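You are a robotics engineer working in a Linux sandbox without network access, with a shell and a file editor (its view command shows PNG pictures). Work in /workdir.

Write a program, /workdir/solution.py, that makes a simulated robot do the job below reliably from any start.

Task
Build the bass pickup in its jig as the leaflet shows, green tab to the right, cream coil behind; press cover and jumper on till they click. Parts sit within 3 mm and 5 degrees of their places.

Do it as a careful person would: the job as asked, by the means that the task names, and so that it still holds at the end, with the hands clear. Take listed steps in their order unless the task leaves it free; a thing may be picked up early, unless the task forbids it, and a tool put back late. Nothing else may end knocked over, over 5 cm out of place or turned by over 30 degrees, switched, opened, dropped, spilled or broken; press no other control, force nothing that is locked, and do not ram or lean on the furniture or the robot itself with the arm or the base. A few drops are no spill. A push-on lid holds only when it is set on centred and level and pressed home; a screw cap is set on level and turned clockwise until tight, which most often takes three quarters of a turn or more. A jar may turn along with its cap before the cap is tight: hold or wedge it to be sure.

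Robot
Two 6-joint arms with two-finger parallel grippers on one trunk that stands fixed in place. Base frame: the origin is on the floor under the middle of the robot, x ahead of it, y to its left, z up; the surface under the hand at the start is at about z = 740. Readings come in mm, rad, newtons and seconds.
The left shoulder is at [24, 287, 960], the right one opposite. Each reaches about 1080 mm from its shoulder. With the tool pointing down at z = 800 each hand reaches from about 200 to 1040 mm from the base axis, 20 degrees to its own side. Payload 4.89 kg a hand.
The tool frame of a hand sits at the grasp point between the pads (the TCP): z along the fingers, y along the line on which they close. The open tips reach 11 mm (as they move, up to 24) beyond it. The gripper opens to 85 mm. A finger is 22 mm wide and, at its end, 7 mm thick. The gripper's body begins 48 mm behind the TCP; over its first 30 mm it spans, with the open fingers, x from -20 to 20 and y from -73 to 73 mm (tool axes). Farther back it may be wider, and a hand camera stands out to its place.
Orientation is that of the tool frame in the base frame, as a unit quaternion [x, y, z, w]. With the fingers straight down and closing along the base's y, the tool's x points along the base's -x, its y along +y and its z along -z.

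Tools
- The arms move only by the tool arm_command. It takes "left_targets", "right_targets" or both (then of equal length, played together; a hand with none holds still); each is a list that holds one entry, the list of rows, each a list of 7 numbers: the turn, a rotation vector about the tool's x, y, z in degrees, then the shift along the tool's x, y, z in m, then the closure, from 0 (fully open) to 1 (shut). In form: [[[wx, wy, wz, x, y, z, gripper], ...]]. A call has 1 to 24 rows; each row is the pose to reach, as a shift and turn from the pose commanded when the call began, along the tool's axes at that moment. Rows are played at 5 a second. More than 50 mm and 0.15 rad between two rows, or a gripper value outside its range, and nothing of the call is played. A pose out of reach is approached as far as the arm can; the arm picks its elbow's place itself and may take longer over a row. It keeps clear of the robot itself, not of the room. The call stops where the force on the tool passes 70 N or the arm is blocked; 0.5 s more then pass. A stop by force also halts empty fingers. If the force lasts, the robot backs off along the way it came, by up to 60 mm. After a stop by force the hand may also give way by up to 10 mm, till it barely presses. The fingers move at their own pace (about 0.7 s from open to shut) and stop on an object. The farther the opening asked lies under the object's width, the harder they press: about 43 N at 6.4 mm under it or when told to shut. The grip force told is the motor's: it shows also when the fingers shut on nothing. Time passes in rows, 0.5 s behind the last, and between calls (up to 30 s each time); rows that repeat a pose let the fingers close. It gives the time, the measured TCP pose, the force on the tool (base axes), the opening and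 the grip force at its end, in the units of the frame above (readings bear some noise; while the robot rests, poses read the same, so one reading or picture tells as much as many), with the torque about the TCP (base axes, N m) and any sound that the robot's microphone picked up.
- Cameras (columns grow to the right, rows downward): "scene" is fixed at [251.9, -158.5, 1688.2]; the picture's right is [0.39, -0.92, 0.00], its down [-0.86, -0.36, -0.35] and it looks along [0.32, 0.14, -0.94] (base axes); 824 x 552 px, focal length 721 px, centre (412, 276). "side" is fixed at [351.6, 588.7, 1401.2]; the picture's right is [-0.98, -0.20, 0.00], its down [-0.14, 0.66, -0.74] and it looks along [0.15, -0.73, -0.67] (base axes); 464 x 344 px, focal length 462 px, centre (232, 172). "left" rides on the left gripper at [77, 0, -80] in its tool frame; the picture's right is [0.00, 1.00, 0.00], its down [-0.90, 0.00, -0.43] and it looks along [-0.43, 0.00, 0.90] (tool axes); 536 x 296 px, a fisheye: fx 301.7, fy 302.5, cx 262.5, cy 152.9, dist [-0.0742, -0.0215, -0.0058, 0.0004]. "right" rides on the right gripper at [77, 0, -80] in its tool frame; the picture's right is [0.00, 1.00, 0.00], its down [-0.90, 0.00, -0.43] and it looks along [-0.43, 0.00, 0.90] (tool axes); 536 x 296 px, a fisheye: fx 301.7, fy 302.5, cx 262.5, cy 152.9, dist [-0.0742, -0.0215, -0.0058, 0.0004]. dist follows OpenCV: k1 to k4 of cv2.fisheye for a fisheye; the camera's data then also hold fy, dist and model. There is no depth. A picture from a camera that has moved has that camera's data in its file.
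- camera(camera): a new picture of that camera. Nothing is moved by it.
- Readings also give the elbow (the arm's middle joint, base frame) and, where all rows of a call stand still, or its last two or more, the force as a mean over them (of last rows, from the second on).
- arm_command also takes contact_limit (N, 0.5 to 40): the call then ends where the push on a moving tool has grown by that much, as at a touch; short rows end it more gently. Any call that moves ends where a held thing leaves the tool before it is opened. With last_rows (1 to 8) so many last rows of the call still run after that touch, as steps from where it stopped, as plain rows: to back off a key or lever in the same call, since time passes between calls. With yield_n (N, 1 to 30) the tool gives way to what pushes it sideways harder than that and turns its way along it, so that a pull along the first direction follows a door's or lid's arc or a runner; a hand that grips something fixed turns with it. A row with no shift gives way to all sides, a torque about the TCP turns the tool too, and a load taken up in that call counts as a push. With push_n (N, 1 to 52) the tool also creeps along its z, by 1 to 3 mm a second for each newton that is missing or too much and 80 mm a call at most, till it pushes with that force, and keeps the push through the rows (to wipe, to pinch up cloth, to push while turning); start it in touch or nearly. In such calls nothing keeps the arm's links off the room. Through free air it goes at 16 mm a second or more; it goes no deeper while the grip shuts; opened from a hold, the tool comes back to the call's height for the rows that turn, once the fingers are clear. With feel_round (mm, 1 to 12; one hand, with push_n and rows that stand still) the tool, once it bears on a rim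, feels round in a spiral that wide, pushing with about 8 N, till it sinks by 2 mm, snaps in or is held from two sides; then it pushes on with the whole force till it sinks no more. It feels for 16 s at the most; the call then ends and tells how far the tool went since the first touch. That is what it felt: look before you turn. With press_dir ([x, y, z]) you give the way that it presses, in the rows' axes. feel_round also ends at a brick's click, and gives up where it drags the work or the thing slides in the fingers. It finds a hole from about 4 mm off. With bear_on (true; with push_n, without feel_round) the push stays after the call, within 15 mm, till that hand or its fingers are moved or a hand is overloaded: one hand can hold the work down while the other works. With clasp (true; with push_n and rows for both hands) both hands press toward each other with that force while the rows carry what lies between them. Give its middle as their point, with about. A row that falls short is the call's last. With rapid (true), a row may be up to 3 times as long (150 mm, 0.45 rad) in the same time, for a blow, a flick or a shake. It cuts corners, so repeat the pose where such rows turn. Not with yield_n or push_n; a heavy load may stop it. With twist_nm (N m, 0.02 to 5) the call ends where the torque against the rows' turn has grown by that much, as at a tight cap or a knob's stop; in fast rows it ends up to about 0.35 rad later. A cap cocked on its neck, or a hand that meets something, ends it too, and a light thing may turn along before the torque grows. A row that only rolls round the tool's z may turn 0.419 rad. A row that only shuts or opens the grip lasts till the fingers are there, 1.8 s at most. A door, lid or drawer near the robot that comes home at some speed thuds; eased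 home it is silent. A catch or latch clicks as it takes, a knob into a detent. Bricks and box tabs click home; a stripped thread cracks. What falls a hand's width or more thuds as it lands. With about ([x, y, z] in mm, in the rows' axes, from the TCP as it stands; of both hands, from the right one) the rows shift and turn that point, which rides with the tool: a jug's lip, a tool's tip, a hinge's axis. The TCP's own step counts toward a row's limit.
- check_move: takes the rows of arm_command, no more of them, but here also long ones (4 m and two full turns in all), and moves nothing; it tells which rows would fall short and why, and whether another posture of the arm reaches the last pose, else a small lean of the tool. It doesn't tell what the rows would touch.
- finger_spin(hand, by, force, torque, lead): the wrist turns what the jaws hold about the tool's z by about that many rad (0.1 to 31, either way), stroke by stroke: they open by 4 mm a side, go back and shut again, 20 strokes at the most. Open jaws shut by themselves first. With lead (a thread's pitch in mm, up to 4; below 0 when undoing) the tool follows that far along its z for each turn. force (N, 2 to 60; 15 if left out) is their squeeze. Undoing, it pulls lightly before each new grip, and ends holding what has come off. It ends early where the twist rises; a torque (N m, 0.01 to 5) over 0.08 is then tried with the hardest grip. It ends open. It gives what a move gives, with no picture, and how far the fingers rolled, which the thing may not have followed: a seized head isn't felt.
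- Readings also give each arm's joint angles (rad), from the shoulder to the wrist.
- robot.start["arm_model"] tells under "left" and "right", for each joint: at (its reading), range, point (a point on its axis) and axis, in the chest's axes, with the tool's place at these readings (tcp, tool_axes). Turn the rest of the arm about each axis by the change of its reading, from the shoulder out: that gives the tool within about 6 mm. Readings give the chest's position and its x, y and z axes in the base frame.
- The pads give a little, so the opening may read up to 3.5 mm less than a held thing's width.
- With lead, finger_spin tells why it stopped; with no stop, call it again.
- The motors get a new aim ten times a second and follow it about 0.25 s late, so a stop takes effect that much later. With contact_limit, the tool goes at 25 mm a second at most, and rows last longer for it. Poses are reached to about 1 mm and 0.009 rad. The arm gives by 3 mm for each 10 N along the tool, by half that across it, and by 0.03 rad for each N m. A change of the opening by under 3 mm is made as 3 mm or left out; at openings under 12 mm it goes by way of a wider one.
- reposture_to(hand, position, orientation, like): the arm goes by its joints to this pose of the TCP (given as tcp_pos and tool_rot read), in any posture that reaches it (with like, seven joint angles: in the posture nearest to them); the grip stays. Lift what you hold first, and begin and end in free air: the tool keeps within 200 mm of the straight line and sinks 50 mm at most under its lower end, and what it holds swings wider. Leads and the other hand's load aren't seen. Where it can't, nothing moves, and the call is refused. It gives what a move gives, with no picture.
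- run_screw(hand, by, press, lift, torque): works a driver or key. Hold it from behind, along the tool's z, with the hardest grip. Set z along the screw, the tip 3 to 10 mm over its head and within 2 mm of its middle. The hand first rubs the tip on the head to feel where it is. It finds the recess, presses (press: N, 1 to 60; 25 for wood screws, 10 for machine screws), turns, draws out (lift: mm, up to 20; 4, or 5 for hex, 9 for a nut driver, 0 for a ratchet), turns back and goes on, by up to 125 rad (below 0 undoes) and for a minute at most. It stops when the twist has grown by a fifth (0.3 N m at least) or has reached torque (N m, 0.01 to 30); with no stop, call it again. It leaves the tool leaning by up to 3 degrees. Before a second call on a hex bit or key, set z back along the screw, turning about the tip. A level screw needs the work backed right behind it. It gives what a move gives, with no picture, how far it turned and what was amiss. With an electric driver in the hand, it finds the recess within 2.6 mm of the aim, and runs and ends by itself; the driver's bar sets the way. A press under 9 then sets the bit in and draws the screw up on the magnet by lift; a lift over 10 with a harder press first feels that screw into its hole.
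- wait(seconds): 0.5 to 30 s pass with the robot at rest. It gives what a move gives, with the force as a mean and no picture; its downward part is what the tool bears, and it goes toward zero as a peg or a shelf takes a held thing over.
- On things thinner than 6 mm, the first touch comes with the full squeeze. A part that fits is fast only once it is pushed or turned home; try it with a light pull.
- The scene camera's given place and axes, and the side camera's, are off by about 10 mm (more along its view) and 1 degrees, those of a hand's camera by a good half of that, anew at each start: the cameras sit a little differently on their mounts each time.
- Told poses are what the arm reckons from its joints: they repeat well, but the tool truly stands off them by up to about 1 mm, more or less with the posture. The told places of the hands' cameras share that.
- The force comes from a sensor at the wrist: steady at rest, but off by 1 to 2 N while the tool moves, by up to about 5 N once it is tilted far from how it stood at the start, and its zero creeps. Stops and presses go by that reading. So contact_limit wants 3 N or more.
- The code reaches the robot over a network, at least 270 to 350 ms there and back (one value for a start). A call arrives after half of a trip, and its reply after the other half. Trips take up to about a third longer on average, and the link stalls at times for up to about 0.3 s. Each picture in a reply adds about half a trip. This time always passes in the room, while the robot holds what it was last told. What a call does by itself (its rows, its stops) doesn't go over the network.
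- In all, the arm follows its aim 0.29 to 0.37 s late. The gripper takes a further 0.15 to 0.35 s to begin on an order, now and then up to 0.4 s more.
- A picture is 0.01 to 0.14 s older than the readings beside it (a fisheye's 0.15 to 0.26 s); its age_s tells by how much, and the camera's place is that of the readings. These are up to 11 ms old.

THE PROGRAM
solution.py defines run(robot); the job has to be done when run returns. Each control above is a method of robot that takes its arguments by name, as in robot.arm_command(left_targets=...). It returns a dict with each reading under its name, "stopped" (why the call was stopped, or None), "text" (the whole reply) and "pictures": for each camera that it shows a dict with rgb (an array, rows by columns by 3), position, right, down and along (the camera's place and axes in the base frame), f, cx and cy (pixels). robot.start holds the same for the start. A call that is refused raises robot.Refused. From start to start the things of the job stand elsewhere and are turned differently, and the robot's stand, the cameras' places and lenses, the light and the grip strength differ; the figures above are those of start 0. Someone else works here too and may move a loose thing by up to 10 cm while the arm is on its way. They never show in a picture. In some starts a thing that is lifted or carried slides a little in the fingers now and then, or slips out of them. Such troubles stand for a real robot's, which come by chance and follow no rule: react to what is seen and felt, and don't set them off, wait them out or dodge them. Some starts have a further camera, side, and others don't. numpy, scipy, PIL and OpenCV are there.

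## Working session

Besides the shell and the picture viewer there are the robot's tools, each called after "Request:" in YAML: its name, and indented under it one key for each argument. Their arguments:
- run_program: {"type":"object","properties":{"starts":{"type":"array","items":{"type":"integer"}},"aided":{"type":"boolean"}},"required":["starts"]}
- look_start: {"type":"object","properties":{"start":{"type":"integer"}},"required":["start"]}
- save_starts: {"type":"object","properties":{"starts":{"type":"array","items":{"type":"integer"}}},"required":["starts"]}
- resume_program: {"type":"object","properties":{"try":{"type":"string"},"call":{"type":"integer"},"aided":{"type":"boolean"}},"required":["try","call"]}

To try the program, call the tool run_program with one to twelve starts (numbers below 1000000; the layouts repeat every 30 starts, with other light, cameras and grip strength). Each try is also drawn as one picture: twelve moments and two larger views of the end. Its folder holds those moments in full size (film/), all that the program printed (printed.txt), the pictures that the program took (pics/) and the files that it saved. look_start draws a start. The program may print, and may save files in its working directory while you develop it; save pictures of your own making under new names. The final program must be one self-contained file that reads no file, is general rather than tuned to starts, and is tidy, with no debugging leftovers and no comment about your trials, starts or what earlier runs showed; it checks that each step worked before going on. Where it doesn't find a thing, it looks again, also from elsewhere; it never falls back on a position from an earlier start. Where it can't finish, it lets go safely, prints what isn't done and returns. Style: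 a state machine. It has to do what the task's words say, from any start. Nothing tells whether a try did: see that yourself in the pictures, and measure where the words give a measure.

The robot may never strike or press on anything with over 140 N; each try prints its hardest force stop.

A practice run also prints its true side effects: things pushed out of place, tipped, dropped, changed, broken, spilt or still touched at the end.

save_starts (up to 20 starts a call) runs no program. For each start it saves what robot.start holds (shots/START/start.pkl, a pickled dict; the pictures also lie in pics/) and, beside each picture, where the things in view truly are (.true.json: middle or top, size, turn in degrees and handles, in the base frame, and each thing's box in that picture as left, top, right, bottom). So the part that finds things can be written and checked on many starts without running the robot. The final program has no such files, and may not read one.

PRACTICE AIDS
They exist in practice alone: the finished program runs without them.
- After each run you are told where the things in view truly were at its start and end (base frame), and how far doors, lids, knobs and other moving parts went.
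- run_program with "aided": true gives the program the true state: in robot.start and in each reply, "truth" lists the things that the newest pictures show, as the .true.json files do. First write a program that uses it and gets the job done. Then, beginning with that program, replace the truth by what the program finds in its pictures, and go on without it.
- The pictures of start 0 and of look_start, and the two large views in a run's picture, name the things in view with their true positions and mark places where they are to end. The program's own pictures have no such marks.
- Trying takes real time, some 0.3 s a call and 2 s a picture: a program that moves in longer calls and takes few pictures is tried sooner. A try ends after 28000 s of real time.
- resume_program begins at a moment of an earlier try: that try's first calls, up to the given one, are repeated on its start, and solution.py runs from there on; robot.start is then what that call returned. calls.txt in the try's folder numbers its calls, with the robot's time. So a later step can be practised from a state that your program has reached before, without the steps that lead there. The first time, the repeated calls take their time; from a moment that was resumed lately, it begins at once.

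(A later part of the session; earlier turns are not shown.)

Request:
run_program:
  starts: [1036,1037,1038,1039,1040,1041,1042,1043,1044,1045,1046,1047]
  aided: false

```text
start 1036: the program ran to its end; ended at 791 s after 377 calls; force stops 0; side effects: none; picture: runs/052_start1036/film.png
truly, at the start (base frame, mm): brass base plate middle [557.0, 188.0, 763.0], turned -90.0 degrees; bar magnet middle [491.0, 196.0, 753.0], turned -90.0 degrees; cream wound coil middle [641.0, -132.0, 746.0], turned 114.0 degrees; black wound coil middle [576.0, -184.0, 746.0], turned -99.0 degrees; steel pole piece middle [378.0, 26.0, 751.0], turned -70.0 degrees; steel pole piece middle [505.0, -137.0, 751.0], turned -5.0 degrees; steel pole piece middle [649.0, 84.0, 751.0], turned -142.0 degrees; steel pole piece middle [540.0, -81.0, 751.0], turned -172.0 degrees; steel pole piece middle [450.0, -205.0, 751.0], turned -6.0 degrees; steel pole piece middle [392.0, 201.0, 751.0], turned -164.0 degrees; steel pole piece middle [494.0, 124.0, 751.0], turned -5.0 degrees; steel pole piece middle [509.0, -262.0, 751.0], turned -52.0 degrees; black pickup cover middle [644.0, 181.0, 750.0], turned 88.0 degrees; red jumper middle [626.0, -245.0, 746.0], turned 21.0 degrees; pickup leaflet middle [796.0, 10.0, 873.0], turned -90.0 degrees; blue wax stick middle [507.0, 367.0, 771.0], turned -90.0 degrees
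truly, at the end (base frame, mm): brass base plate middle [585.0, 0.0, 766.0], turned -90.0 degrees; bar magnet middle [585.0, 9.0, 759.0], turned 90.0 degrees; cream wound coil middle [596.0, 10.0, 768.0], turned 90.0 degrees; black wound coil middle [575.0, 9.0, 768.0], turned -90.0 degrees; steel pole piece middle [596.0, 38.0, 768.0], turned -31.0 degrees; steel pole piece middle [575.0, -19.0, 768.0], turned -32.0 degrees; steel pole piece middle [596.0, 0.0, 768.0], turned 121.0 degrees; steel pole piece middle [574.0, 19.0, 768.0], turned -149.0 degrees; steel pole piece middle [575.0, 38.0, 768.0], turned -32.0 degrees; steel pole piece middle [596.0, 19.0, 768.0], turned -150.0 degrees; steel pole piece middle [596.0, -19.0, 768.0], turned -3.0 degrees; steel pole piece middle [575.0, 0.0, 768.0], turned -61.0 degrees; black pickup cover middle [585.0, 10.0, 767.0], turned 90.0 degrees; red jumper middle [585.0, -50.0, 765.0], turned 90.0 degrees; brass bush middle [411.0, -520.0, 757.0], turned -90.0 degrees; brass bush middle [411.0, -470.0, 757.0], turned -90.0 degrees
The pickup is built.

start 1037: the program ran to its end; ended at 754 s after 382 calls; force stops 0; side effects: none; picture: runs/052_start1037/film.png
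truly, at the start (base frame, mm): brass base plate middle [620.0, 175.0, 759.0], turned 146.0 degrees; bar magnet middle [492.0, 200.0, 753.0], turned -88.0 degrees; cream wound coil middle [643.0, -174.0, 746.0], turned -101.0 degrees; black wound coil middle [498.0, -190.0, 746.0], turned -147.0 degrees; steel pole piece middle [467.0, -106.0, 751.0], turned -171.0 degrees; steel pole piece middle [468.0, 83.0, 751.0], turned 145.0 degrees; steel pole piece middle [370.0, 38.0, 751.0], turned -149.0 degrees; steel pole piece middle [510.0, -5.0, 751.0], turned 89.0 degrees; steel pole piece middle [385.0, 209.0, 751.0], turned -173.0 degrees; steel pole piece middle [483.0, -55.0, 751.0], turned -131.0 degrees; steel pole piece middle [475.0, 55.0, 751.0], turned 141.0 degrees; steel pole piece middle [662.0, -39.0, 751.0], turned -10.0 degrees; black pickup cover middle [717.0, 283.0, 750.0], turned 176.0 degrees; red jumper middle [510.0, -259.0, 746.0], turned 50.0 degrees; black paste jar middle [561.0, 373.0, 761.0], turned -90.0 degrees; care kit leaflet middle [724.0, 598.0, 873.0], turned -90.0 degrees
truly, at the end (base frame, mm): brass base plate middle [585.0, 0.0, 766.0], turned -90.0 degrees; bar magnet middle [585.0, 10.0, 759.0], turned -90.0 degrees; cream wound coil middle [596.0, 10.0, 768.0], turned -90.0 degrees; black wound coil middle [575.0, 10.0, 768.0], turned -90.0 degrees; steel pole piece middle [574.0, 19.0, 768.0], turned 148.0 degrees; steel pole piece middle [596.0, 0.0, 768.0], turned -176.0 degrees; steel pole piece middle [596.0, 38.0, 768.0], turned -121.0 degrees; steel pole piece middle [575.0, -19.0, 768.0], turned -119.0 degrees; steel pole piece middle [596.0, 19.0, 768.0], turned -146.0 degrees; steel pole piece middle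 [575.0, 38.0, 768.0], turned -154.0 degrees; steel pole piece middle [596.0, -18.0, 768.0], turned -177.0 degrees; steel pole piece middle [575.0, 0.0, 768.0], turned -30.0 degrees; black pickup cover middle [585.0, 10.0, 767.0], turned 90.0 degrees; red jumper middle [585.0, -50.0, 765.0], turned -90.0 degrees; brass bush middle [411.0, -520.0, 757.0], turned -90.0 degrees; brass bush middle [411.0, -470.0, 757.0], turned -90.0 degrees
The pickup is built.

start 1038: the program ran to its end; ended at 813 s after 417 calls; force stops 0; side effects: none; picture: runs/052_start1038/film.png
truly, at the start (base frame, mm): brass base plate middle [591.0, 311.0, 763.0], turned 92.0 degrees; bar magnet middle [537.0, 300.0, 753.0], turned -91.0 degrees; cream wound coil middle [687.0, -90.0, 746.0], turned -86.0 degrees; black wound coil middle [601.0, -92.0, 746.0], turned -112.0 degrees; steel pole piece middle [549.0, 2.0, 751.0], turned 173.0 degrees; steel pole piece middle [451.0, 26.0, 751.0], turned 37.0 degrees; steel pole piece middle [426.0, 348.0, 751.0], turned -158.0 degrees; steel pole piece middle [619.0, -24.0, 751.0], turned -170.0 degrees; steel pole piece middle [562.0, 44.0, 751.0], turned 148.0 degrees; steel pole piece middle [514.0, 110.0, 751.0], turned 31.0 degrees; steel pole piece middle [425.0, 201.0, 751.0], turned 100.0 degrees; steel pole piece middle [514.0, 185.0, 751.0], turned -177.0 degrees; black pickup cover middle [690.0, 306.0, 750.0], turned -91.0 degrees; red jumper middle [558.0, 150.0, 746.0], turned -155.0 degrees; blue wax stick middle [557.0, 467.0, 771.0], turned -90.0 degrees; white polish bottle middle [499.0, 473.0, 788.0], turned -90.0 degrees
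truly, at the end (base frame, mm): brass base plate middle [635.0, 100.0, 766.0], turned -90.0 degrees; bar magnet middle [635.0, 110.0, 759.0], turned -90.0 degrees; cream wound coil middle [646.0, 110.0, 768.0], turned -89.0 degrees; black wound coil middle [624.0, 110.0, 768.0], turned -89.0 degrees; steel pole piece middle [625.0, 81.0, 768.0], turned -147.0 degrees; steel pole piece middle [624.0, 100.0, 768.0], turned 59.0 degrees; steel pole piece middle [624.0, 119.0, 768.0], turned 178.0 degrees; steel pole piece middle [623.0, 138.0, 768.0], turned 150.0 degrees; steel pole piece middle [646.0, 100.0, 768.0], turned -179.0 degrees; steel pole piece middle [646.0, 119.0, 768.0], turned 52.0 degrees; steel pole piece middle [645.0, 138.0, 768.0], turned 120.0 degrees; steel pole piece middle [646.0, 81.0, 768.0], turned -153.0 degrees; black pickup cover middle [635.0, 110.0, 767.0], turned -90.0 degrees; red jumper middle [635.0, 50.0, 765.0], turned -90.0 degrees; brass slide middle [437.0, 467.0, 769.0], turned -90.0 degrees; amber oil bottle middle [301.0, 467.0, 779.0], turned -90.0 degrees
Setback: the black coil is not between the fingers
The pickup is built.

start 1039: the program ran to its end; ended at 983 s after 476 calls; force stops 0; side effects: none; picture: runs/052_start1039/film.png
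truly, at the start (base frame, mm): brass base plate middle [403.0, -16.0, 763.0], turned 131.0 degrees; bar magnet middle [532.0, 249.0, 753.0], turned -88.0 degrees; cream wound coil middle [655.0, -83.0, 746.0], turned -105.0 degrees; black wound coil middle [593.0, -89.0, 746.0], turned -92.0 degrees; steel pole piece middle [516.0, 132.0, 745.0], turned 97.0 degrees; steel pole piece middle [450.0, -170.0, 751.0], turned -25.0 degrees; steel pole piece middle [523.0, -111.0, 751.0], turned -69.0 degrees; steel pole piece middle [374.0, 267.0, 751.0], turned -165.0 degrees; steel pole piece middle [533.0, 105.0, 751.0], turned -31.0 degrees; steel pole piece middle [528.0, 51.0, 751.0], turned -150.0 degrees; steel pole piece middle [518.0, 177.0, 751.0], turned 77.0 degrees; steel pole piece middle [421.0, -203.0, 751.0], turned 82.0 degrees; black pickup cover middle [636.0, 211.0, 750.0], turned -90.0 degrees; red jumper middle [497.0, -53.0, 746.0], turned -66.0 degrees; black paste jar middle [561.0, 423.0, 761.0], turned -90.0 degrees; tuner plate middle [623.0, -292.0, 746.0], turned -85.0 degrees
truly, at the end (base frame, mm): brass base plate middle [585.0, 50.0, 766.0], turned -90.0 degrees; bar magnet middle [585.0, 60.0, 759.0], turned -90.0 degrees; cream wound coil middle [596.0, 59.0, 768.0], turned -90.0 degrees; black wound coil middle [574.0, 59.0, 768.0], turned -90.0 degrees; steel pole piece middle [596.0, 50.0, 768.0], turned -180.0 degrees; steel pole piece middle [574.0, 88.0, 768.0], turned -28.0 degrees; steel pole piece middle [574.0, 69.0, 768.0], turned 87.0 degrees; steel pole piece middle [575.0, 31.0, 768.0], turned -163.0 degrees; steel pole piece middle [596.0, 31.0, 768.0], turned -20.0 degrees; steel pole piece middle [596.0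, 88.0, 768.0], turned -60.0 degrees; steel pole piece middle [596.0, 69.0, 768.0], turned 93.0 degrees; steel pole piece middle [575.0, 50.0, 768.0], turned 59.0 degrees; black pickup cover middle [585.0, 60.0, 767.0], turned -90.0 degrees; red jumper middle [585.0, 0.0, 765.0], turned -90.0 degrees; white polish bottle middle [449.0, 423.0, 788.0], turned -90.0 degrees; brass slide middle [387.0, 417.0, 769.0], turned -90.0 degrees
Setback: the lying pole piece is not at its place
Setback: the fingers met something on their way to the cover
The pickup is built.

start 1040: the program ran to its end; ended at 851 s after 400 calls; force stops 0; side effects: none; picture: runs/052_start1040/film.png
truly, at the start (base frame, mm): brass base plate middle [491.0, 8.0, 752.0], turned 66.0 degrees; bar magnet middle [531.0, 244.0, 753.0], turned -86.0 degrees; cream wound coil middle [534.0, -145.0, 746.0], turned -95.0 degrees; black wound coil middle [593.0, -122.0, 746.0], turned -73.0 degrees; steel pole piece middle [427.0, 289.0, 751.0], turned -165.0 degrees; steel pole piece middle [492.0, 112.0, 751.0], turned 167.0 degrees; steel pole piece middle [550.0, 166.0, 751.0], turned -10.0 degrees; steel pole piece middle [523.0, 168.0, 751.0], turned -60.0 degrees; steel pole piece middle [377.0, -54.0, 751.0], turned -166.0 degrees; steel pole piece middle [454.0, 278.0, 751.0], turned -92.0 degrees; steel pole piece middle [670.0, -34.0, 751.0], turned -176.0 degrees; steel pole piece middle [732.0, -176.0, 751.0], turned -161.0 degrees; black pickup cover middle [649.0, 265.0, 750.0], turned -99.0 degrees; red jumper middle [654.0, 35.0, 746.0], turned 100.0 degrees; pickup leaflet middle [796.0, 60.0, 873.0], turned -90.0 degrees; black paste jar middle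 [561.0, 423.0, 761.0], turned -90.0 degrees
truly, at the end (base frame, mm): brass base plate middle [585.0, 50.0, 766.0], turned -90.0 degrees; bar magnet middle [585.0, 60.0, 759.0], turned -89.0 degrees; cream wound coil middle [596.0, 60.0, 768.0], turned -90.0 degrees; black wound coil middle [574.0, 60.0, 768.0], turned -89.0 degrees; steel pole piece middle [596.0, 69.0, 768.0], turned -165.0 degrees; steel pole piece middle [596.0, 50.0, 768.0], turned 178.0 degrees; steel pole piece middle [575.0, 31.0, 768.0], turned 57.0 degrees; steel pole piece middle [596.0, 88.0, 768.0], turned -46.0 degrees; steel pole piece middle [574.0, 88.0, 768.0], turned 162.0 degrees; steel pole piece middle [574.0, 50.0, 768.0], turned -119.0 degrees; steel pole piece middle [574.0, 69.0, 768.0], turned 179.0 degrees; steel pole piece middle [596.0, 31.0, 768.0], turned 63.0 degrees; black pickup cover middle [585.0, 60.0, 767.0], turned -89.0 degrees; red jumper middle [585.0, 0.0, 765.0], turned 89.0 degrees; white polish bottle middle [449.0, 423.0, 788.0], turned -90.0 degrees; brass slide middle [387.0, 417.0, 769.0], turned -90.0 degrees
The pickup is built.

start 1041: the program ran to its end; ended at 823 s after 388 calls; force stops 0; side effects: none; picture: runs/052_start1041/film.png
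truly, at the start (base frame, mm): brass base plate middle [557.0, 188.0, 763.0], turned -90.0 degrees; bar magnet middle [491.0, 196.0, 753.0], turned -90.0 degrees; cream wound coil middle [633.0, -177.0, 746.0], turned -98.0 degrees; black wound coil middle [547.0, -195.0, 746.0], turned -85.0 degrees; steel pole piece middle [508.0, 77.0, 751.0], turned 6.0 degrees; steel pole piece middle [373.0, -199.0, 751.0], turned 103.0 degrees; steel pole piece middle [420.0, -263.0, 751.0], turned 98.0 degrees; steel pole piece middle [590.0, -110.0, 751.0], turned 106.0 degrees; steel pole piece middle [468.0, -12.0, 751.0], turned 8.0 degrees; steel pole piece middle [359.0, -31.0, 751.0], turned -95.0 degrees; steel pole piece middle [638.0, 122.0, 751.0], turned -25.0 degrees; steel pole piece middle [595.0, -198.0, 751.0], turned -127.0 degrees; black pickup cover middle [422.0, 247.0, 750.0], turned 1.0 degrees; red jumper middle [384.0, -241.0, 746.0], turned -158.0 degrees; black paste jar middle [561.0, 373.0, 761.0], turned -90.0 degrees; care kit leaflet middle [723.0, 598.0, 873.0], turned -90.0 degrees
truly, at the end (base frame, mm): brass base plate middle [585.0, 0.0, 766.0], turned -90.0 degrees; bar magnet middle [585.0, 9.0, 759.0], turned 90.0 degrees; cream wound coil middle [596.0, 10.0, 768.0], turned -90.0 degrees; black wound coil middle [575.0, 10.0, 768.0], turned -90.0 degrees; steel pole piece middle [596.0, 0.0, 768.0], turned 27.0 degrees; steel pole piece middle [575.0, 19.0, 768.0], turned 90.0 degrees; steel pole piece middle [575.0, 38.0, 768.0], turned 88.0 degrees; steel pole piece middle [575.0, -18.0, 768.0], turned 91.0 degrees; steel pole piece middle [596.0, 19.0, 768.0], turned -31.0 degrees; steel pole piece middle [596.0, 38.0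, 768.0], turned -118.0 degrees; steel pole piece middle [596.0, -19.0, 768.0], turned 8.0 degrees; steel pole piece middle [575.0, 0.0, 768.0], turned -151.0 degrees; black pickup cover middle [585.0, 10.0, 767.0], turned -90.0 degrees; red jumper middle [585.0, -50.0, 765.0], turned -90.0 degrees; brass bush middle [411.0, -520.0, 757.0], turned -90.0 degrees; brass bush middle [411.0, -470.0, 757.0], turned -90.0 degrees
The pickup is built.

start 1042: the program ran to its end; ended at 740 s after 379 calls; force stops 0; side effects: none; picture: runs/052_start1042/film.png
truly, at the start (base frame, mm): brass base plate middle [607.0, 138.0, 763.0], turned -90.0 degrees; bar magnet middle [543.0, 146.0, 753.0], turned -80.0 degrees; cream wound coil middle [687.0, -252.0, 746.0], turned -75.0 degrees; black wound coil middle [608.0, -232.0, 746.0], turned -106.0 degrees; steel pole piece middle [513.0, 56.0, 751.0], turned -74.0 degrees; steel pole piece middle [527.0, -25.0, 751.0], turned 86.0 degrees; steel pole piece middle [559.0, -32.0, 751.0], turned 172.0 degrees; steel pole piece middle [536.0, 1.0, 751.0], turned -74.0 degrees; steel pole piece middle [622.0, -149.0, 751.0], turned -99.0 degrees; steel pole piece middle [545.0, -228.0, 751.0], turned -86.0 degrees; steel pole piece middle [541.0, -92.0, 751.0], turned -85.0 degrees; steel pole piece middle [419.0, -76.0, 751.0], turned 121.0 degrees; black pickup cover middle [694.0, 173.0, 750.0], turned -90.0 degrees; red jumper middle [574.0, -306.0, 746.0], turned 109.0 degrees; blue wax stick middle [557.0, 317.0, 771.0], turned -90.0 degrees; black paste jar middle [611.0, 323.0, 761.0], turned -90.0 degrees
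truly, at the end (base frame, mm): brass base plate middle [635.0, -50.0, 766.0], turned -90.0 degrees; bar magnet middle [635.0, -40.0, 759.0], turned -90.0 degrees; cream wound coil middle [646.0, -40.0, 768.0], turned -90.0 degrees; black wound coil middle [625.0, -40.0, 768.0], turned -90.0 degrees; steel pole piece middle [646.0, -50.0, 768.0], turned -40.0 degrees; steel pole piece middle [624.0, -31.0, 768.0], turned 62.0 degrees; steel pole piece middle [625.0, -68.0, 768.0], turned 154.0 degrees; steel pole piece middle [646.0, -68.0, 768.0], turned -39.0 degrees; steel pole piece middle [646.0, -12.0, 768.0], turned -122.0 degrees; steel pole piece middle [625.0, -50.0, 768.0], turned -91.0 degrees; steel pole piece middle [646.0, -31.0, 768.0], turned -90.0 degrees; steel pole piece middle [625.0, -12.0, 768.0], turned 90.0 degrees; black pickup cover middle [635.0, -40.0, 767.0], turned -90.0 degrees; red jumper middle [635.0, -100.0, 765.0], turned -90.0 degrees; brass bush middle [461.0, -520.0, 757.0], turned -90.0 degrees; walnut care case middle [447.0, 474.0, 764.0], turned -90.0 degrees
The pickup is built.

start 1043: the program ran to its end; ended at 919 s after 469 calls; force stops 0; side effects: none; picture: runs/052_start1043/film.png
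truly, at the start (base frame, mm): brass base plate middle [593.0, 171.0, 763.0], turned 87.0 degrees; bar magnet middle [541.0, 146.0, 753.0], turned -90.0 degrees; cream wound coil middle [695.0, -229.0, 746.0], turned -95.0 degrees; black wound coil middle [595.0, -217.0, 746.0], turned -114.0 degrees; steel pole piece middle [473.0, 212.0, 751.0], turned 140.0 degrees; steel pole piece middle [543.0, -97.0, 751.0], turned -156.0 degrees; steel pole piece middle [715.0, -75.0, 751.0], turned 155.0 degrees; steel pole piece middle [512.0, -175.0, 751.0], turned -34.0 degrees; steel pole piece middle [537.0, 70.0, 751.0], turned 67.0 degrees; steel pole piece middle [498.0, 61.0, 751.0], turned -20.0 degrees; steel pole piece middle [521.0, -304.0, 751.0], turned -139.0 degrees; steel pole piece middle [558.0, -8.0, 751.0], turned -137.0 degrees; black pickup cover middle [689.0, 172.0, 750.0], turned 98.0 degrees; red jumper middle [685.0, 87.0, 746.0], turned 177.0 degrees; black paste jar middle [611.0, 323.0, 761.0], turned -90.0 degrees; blue wax stick middle [557.0, 317.0, 771.0], turned -90.0 degrees
truly, at the end (base frame, mm): brass base plate middle [635.0, -50.0, 766.0], turned -90.0 degrees; bar magnet middle [635.0, -40.0, 759.0], turned -90.0 degrees; cream wound coil middle [646.0, -41.0, 768.0], turned -90.0 degrees; black wound coil middle [625.0, -40.0, 768.0], turned -90.0 degrees; steel pole piece middle [646.0, -31.0, 768.0], turned 148.0 degrees; steel pole piece middle [625.0, -68.0, 768.0], turned 177.0 degrees; steel pole piece middle [647.0, -12.0, 768.0], turned -30.0 degrees; steel pole piece middle [624.0, -12.0, 768.0], turned -57.0 degrees; steel pole piece middle [646.0, -69.0, 768.0], turned 86.0 degrees; steel pole piece middle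 [646.0, -50.0, 768.0], turned 1.0 degrees; steel pole piece middle [625.0, -31.0, 768.0], turned -149.0 degrees; steel pole piece middle [624.0, -50.0, 768.0], turned -180.0 degrees; black pickup cover middle [635.0, -40.0, 767.0], turned 90.0 degrees; red jumper middle [635.0, -100.0, 765.0], turned -90.0 degrees; walnut care case middle [447.0, 474.0, 764.0], turned -90.0 degrees; brass bush middle [461.0, -520.0, 757.0], turned -90.0 degrees
Setback: the lying jumper is not at its place
The pickup is built.

start 1044: the program ran to its end; ended at 989 s after 493 calls; force stops 0; side effects: none; picture: runs/052_start1044/film.png
truly, at the start (base frame, mm): brass base plate middle [610.0, 190.0, 763.0], turned -93.0 degrees; bar magnet middle [549.0, 197.0, 753.0], turned -102.0 degrees; cream wound coil middle [669.0, -173.0, 746.0], turned -89.0 degrees; black wound coil middle [548.0, -181.0, 746.0], turned -90.0 degrees; steel pole piece middle [545.0, 112.0, 751.0], turned -60.0 degrees; steel pole piece middle [528.0, -70.0, 751.0], turned 72.0 degrees; steel pole piece middle [565.0, 10.0, 745.0], turned 93.0 degrees; steel pole piece middle [643.0, 274.0, 751.0], turned 55.0 degrees; steel pole piece middle [505.0, 183.0, 745.0], turned 110.0 degrees; steel pole piece middle [460.0, 257.0, 751.0], turned -174.0 degrees; steel pole piece middle [602.0, -131.0, 751.0], turned 136.0 degrees; steel pole piece middle [718.0, -70.0, 751.0], turned 54.0 degrees; black pickup cover middle [698.0, 231.0, 750.0], turned 88.0 degrees; red jumper middle [548.0, 41.0, 746.0], turned -23.0 degrees; tuner plate middle [561.0, -338.0, 746.0], turned -94.0 degrees; white polish bottle middle [499.0, 373.0, 788.0], turned -90.0 degrees
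truly, at the end (base frame, mm): brass base plate middle [635.0, 0.0, 766.0], turned -90.0 degrees; bar magnet middle [635.0, 10.0, 759.0], turned -90.0 degrees; cream wound coil middle [646.0, 10.0, 768.0], turned 90.0 degrees; black wound coil middle [625.0, 10.0, 768.0], turned -90.0 degrees; steel pole piece middle [646.0, 38.0, 768.0], turned -45.0 degrees; steel pole piece middle [625.0, 38.0, 768.0], turned -146.0 degrees; steel pole piece middle [646.0, 0.0, 768.0], turned 30.0 degrees; steel pole piece middle [646.0, 19.0, 768.0], turned 62.0 degrees; steel pole piece middle [646.0, -19.0, 768.0], turned 165.0 degrees; steel pole piece middle [624.0, -19.0, 768.0], turned -2.0 degrees; steel pole piece middle [625.0, 19.0, 768.0], turned -60.0 degrees; steel pole piece middle [624.0, 0.0, 768.0], turned 27.0 degrees; black pickup cover middle [635.0, 10.0, 767.0], turned 90.0 degrees; red jumper middle [635.0, -50.0, 765.0], turned -90.0 degrees; walnut care case middle [447.0, 524.0, 764.0], turned -90.0 degrees; brass bush middle [461.0, -520.0, 757.0], turned -90.0 degrees
Setback: the lying pole piece is not between the fingers
The pickup is built.

start 1045: the program ran to its end; ended at 801 s after 386 calls; force stops 0; side effects: none; picture: runs/052_start1045/film.png
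truly, at the start (base frame, mm): brass base plate middle [494.0, 148.0, 760.0], turned -87.0 degrees; bar magnet middle [589.0, 142.0, 753.0], turned -88.0 degrees; cream wound coil middle [704.0, -226.0, 746.0], turned -106.0 degrees; black wound coil middle [589.0, -200.0, 746.0], turned 110.0 degrees; steel pole piece middle [708.0, 54.0, 751.0], turned 22.0 degrees; steel pole piece middle [592.0, 66.0, 751.0], turned 176.0 degrees; steel pole piece middle [627.0, 161.0, 755.0], turned -167.0 degrees; steel pole piece middle [722.0, -109.0, 751.0], turned 22.0 degrees; steel pole piece middle [468.0, -274.0, 751.0], turned -58.0 degrees; steel pole piece middle [726.0, 81.0, 751.0], turned 114.0 degrees; steel pole piece middle [630.0, -129.0, 751.0], turned 160.0 degrees; steel pole piece middle [505.0, -142.0, 751.0], turned -115.0 degrees; black pickup cover middle [698.0, 158.0, 750.0], turned -99.0 degrees; red jumper middle [709.0, -65.0, 746.0], turned -96.0 degrees; blue wax stick middle [557.0, 317.0, 771.0], turned -90.0 degrees; black paste jar middle [611.0, 323.0, 761.0], turned -90.0 degrees
truly, at the end (base frame, mm): brass base plate middle [635.0, -50.0, 766.0], turned -90.0 degrees; bar magnet middle [635.0, -40.0, 759.0], turned -90.0 degrees; cream wound coil middle [646.0, -40.0, 768.0], turned -90.0 degrees; black wound coil middle [624.0, -40.0, 768.0], turned 90.0 degrees; steel pole piece middle [646.0, -31.0, 768.0], turned 28.0 degrees; steel pole piece middle [625.0, -68.0, 768.0], turned -175.0 degrees; steel pole piece middle [646.0, -49.0, 768.0], turned -148.0 degrees; steel pole piece middle [624.0, -49.0, 768.0], turned 177.0 degrees; steel pole piece middle [624.0, -11.0, 768.0], turned -60.0 degrees; steel pole piece middle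 [646.0, -12.0, 768.0], turned 123.0 degrees; steel pole piece middle [646.0, -69.0, 768.0], turned 147.0 degrees; steel pole piece middle [624.0, -30.0, 768.0], turned 179.0 degrees; black pickup cover middle [635.0, -40.0, 767.0], turned -90.0 degrees; red jumper middle [635.0, -100.0, 765.0], turned 90.0 degrees; walnut care case middle [447.0, 474.0, 764.0], turned -90.0 degrees; brass bush middle [461.0, -520.0, 757.0], turned -90.0 degrees
The pickup is built.

start 1046: the program ran to its end; ended at 1013 s after 500 calls; force stops 0; side effects: none; picture: runs/052_start1046/film.png
truly, at the start (base frame, mm): brass base plate middle [498.0, -83.0, 752.0], turned 127.0 degrees; bar magnet middle [485.0, 192.0, 753.0], turned -90.0 degrees; cream wound coil middle [627.0, -144.0, 746.0], turned 104.0 degrees; black wound coil middle [545.0, -215.0, 746.0], turned -89.0 degrees; steel pole piece middle [373.0, 109.0, 751.0], turned 123.0 degrees; steel pole piece middle [468.0, 105.0, 751.0], turned 4.0 degrees; steel pole piece middle [580.0, 135.0, 751.0], turned -80.0 degrees; steel pole piece middle [386.0, -117.0, 745.0], turned -88.0 degrees; steel pole piece middle [490.0, 46.0, 751.0], turned 143.0 degrees; steel pole piece middle [505.0, 118.0, 751.0], turned -162.0 degrees; steel pole piece middle [626.0, 134.0, 751.0], turned 93.0 degrees; steel pole piece middle [501.0, -195.0, 751.0], turned 94.0 degrees; black pickup cover middle [637.0, 225.0, 750.0], turned 101.0 degrees; red jumper middle [449.0, 0.0, 746.0], turned -94.0 degrees; black paste jar middle [561.0, 373.0, 761.0], turned -90.0 degrees; blue wax stick middle [507.0, 367.0, 771.0], turned -90.0 degrees
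truly, at the end (base frame, mm): brass base plate middle [585.0, 0.0, 766.0], turned -90.0 degrees; bar magnet middle [585.0, 10.0, 759.0], turned -90.0 degrees; cream wound coil middle [596.0, 10.0, 768.0], turned 91.0 degrees; black wound coil middle [574.0, 10.0, 768.0], turned -90.0 degrees; steel pole piece middle [575.0, -19.0, 768.0], turned 149.0 degrees; steel pole piece middle [596.0, 38.0, 768.0], turned 30.0 degrees; steel pole piece middle [574.0, 0.0, 768.0], turned -57.0 degrees; steel pole piece middle [596.0, 0.0, 768.0], turned -149.0 degrees; steel pole piece middle [596.0, 19.0, 768.0], turned -177.0 degrees; steel pole piece middle [574.0, 19.0, 768.0], turned -151.0 degrees; steel pole piece middle [596.0, -19.0, 768.0], turned 113.0 degrees; steel pole piece middle [574.0, 38.0, 768.0], turned 89.0 degrees; black pickup cover middle [585.0, 10.0, 767.0], turned 90.0 degrees; red jumper middle [585.0, -50.0, 765.0], turned -90.0 degrees; brass bush middle [411.0, -520.0, 757.0], turned -90.0 degrees; brass bush middle [411.0, -470.0, 757.0], turned -90.0 degrees
Setback: the black coil is not between the fingers
Setback: the pole piece is not at its place
Setback: the lying pole piece is not at its place
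The pickup is built.

start 1047: the program ran to its end; ended at 810 s after 405 calls; force stops 0; side effects: none; picture: runs/052_start1047/film.png
truly, at the start (base frame, mm): brass base plate middle [552.0, 194.0, 763.0], turned -89.0 degrees; bar magnet middle [491.0, 196.0, 753.0], turned -90.0 degrees; cream wound coil middle [664.0, -189.0, 746.0], turned -81.0 degrees; black wound coil middle [596.0, -152.0, 746.0], turned -88.0 degrees; steel pole piece middle [570.0, -96.0, 745.0], turned 4.0 degrees; steel pole piece middle [659.0, -112.0, 751.0], turned -62.0 degrees; steel pole piece middle [475.0, -45.0, 751.0], turned -54.0 degrees; steel pole piece middle [506.0, -155.0, 751.0], turned 162.0 degrees; steel pole piece middle [352.0, -103.0, 751.0], turned -154.0 degrees; steel pole piece middle [518.0, -94.0, 751.0], turned 140.0 degrees; steel pole piece middle [379.0, -74.0, 751.0], turned 37.0 degrees; steel pole piece middle [554.0, -120.0, 751.0], turned -61.0 degrees; black pickup cover middle [640.0, 201.0, 750.0], turned -94.0 degrees; red jumper middle [440.0, -214.0, 746.0], turned -63.0 degrees; black paste jar middle [561.0, 373.0, 761.0], turned -90.0 degrees; blue wax stick middle [507.0, 367.0, 771.0], turned -90.0 degrees
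truly, at the end (base frame, mm): brass base plate middle [585.0, 0.0, 766.0], turned -90.0 degrees; bar magnet middle [585.0, 10.0, 759.0], turned -89.0 degrees; cream wound coil middle [596.0, 10.0, 768.0], turned -90.0 degrees; black wound coil middle [574.0, 9.0, 768.0], turned -90.0 degrees; steel pole piece middle [596.0, -19.0, 768.0], turned 60.0 degrees; steel pole piece middle [596.0, 38.0, 768.0], turned -80.0 degrees; steel pole piece middle [575.0, -19.0, 768.0], turned -93.0 degrees; steel pole piece middle [575.0, 19.0, 768.0], turned 150.0 degrees; steel pole piece middle [596.0, 0.0, 768.0], turned -180.0 degrees; steel pole piece middle [595.0, 19.0, 768.0], turned -60.0 degrees; steel pole piece middle [574.0, 38.0, 768.0], turned -3.0 degrees; steel pole piece middle [575.0, 0.0, 768.0], turned -46.0 degrees; black pickup cover middle [585.0, 10.0, 767.0], turned -89.0 degrees; red jumper middle [585.0, -50.0, 765.0], turned -91.0 degrees; brass bush middle [411.0, -520.0, 757.0], turned -90.0 degrees; brass bush middle [411.0, -470.0, 757.0], turned -90.0 degrees
The pickup is built.
```

```bash
cd /workdir && cmp solution.py final_c.py && echo same && wc -l solution.py && ls runs | tail -15 && ls runs/052_start1047
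```

```text
same
1509 solution.py
051_start185
051_start186
051_start187
052_start1036
052_start1037
052_start1038
052_start1039
052_start1040
052_start1041
052_start1042
052_start1043
052_start1044
052_start1045
052_start1046
052_start1047
calls.txt
film
film.png
pics
printed.txt
solution.py
```

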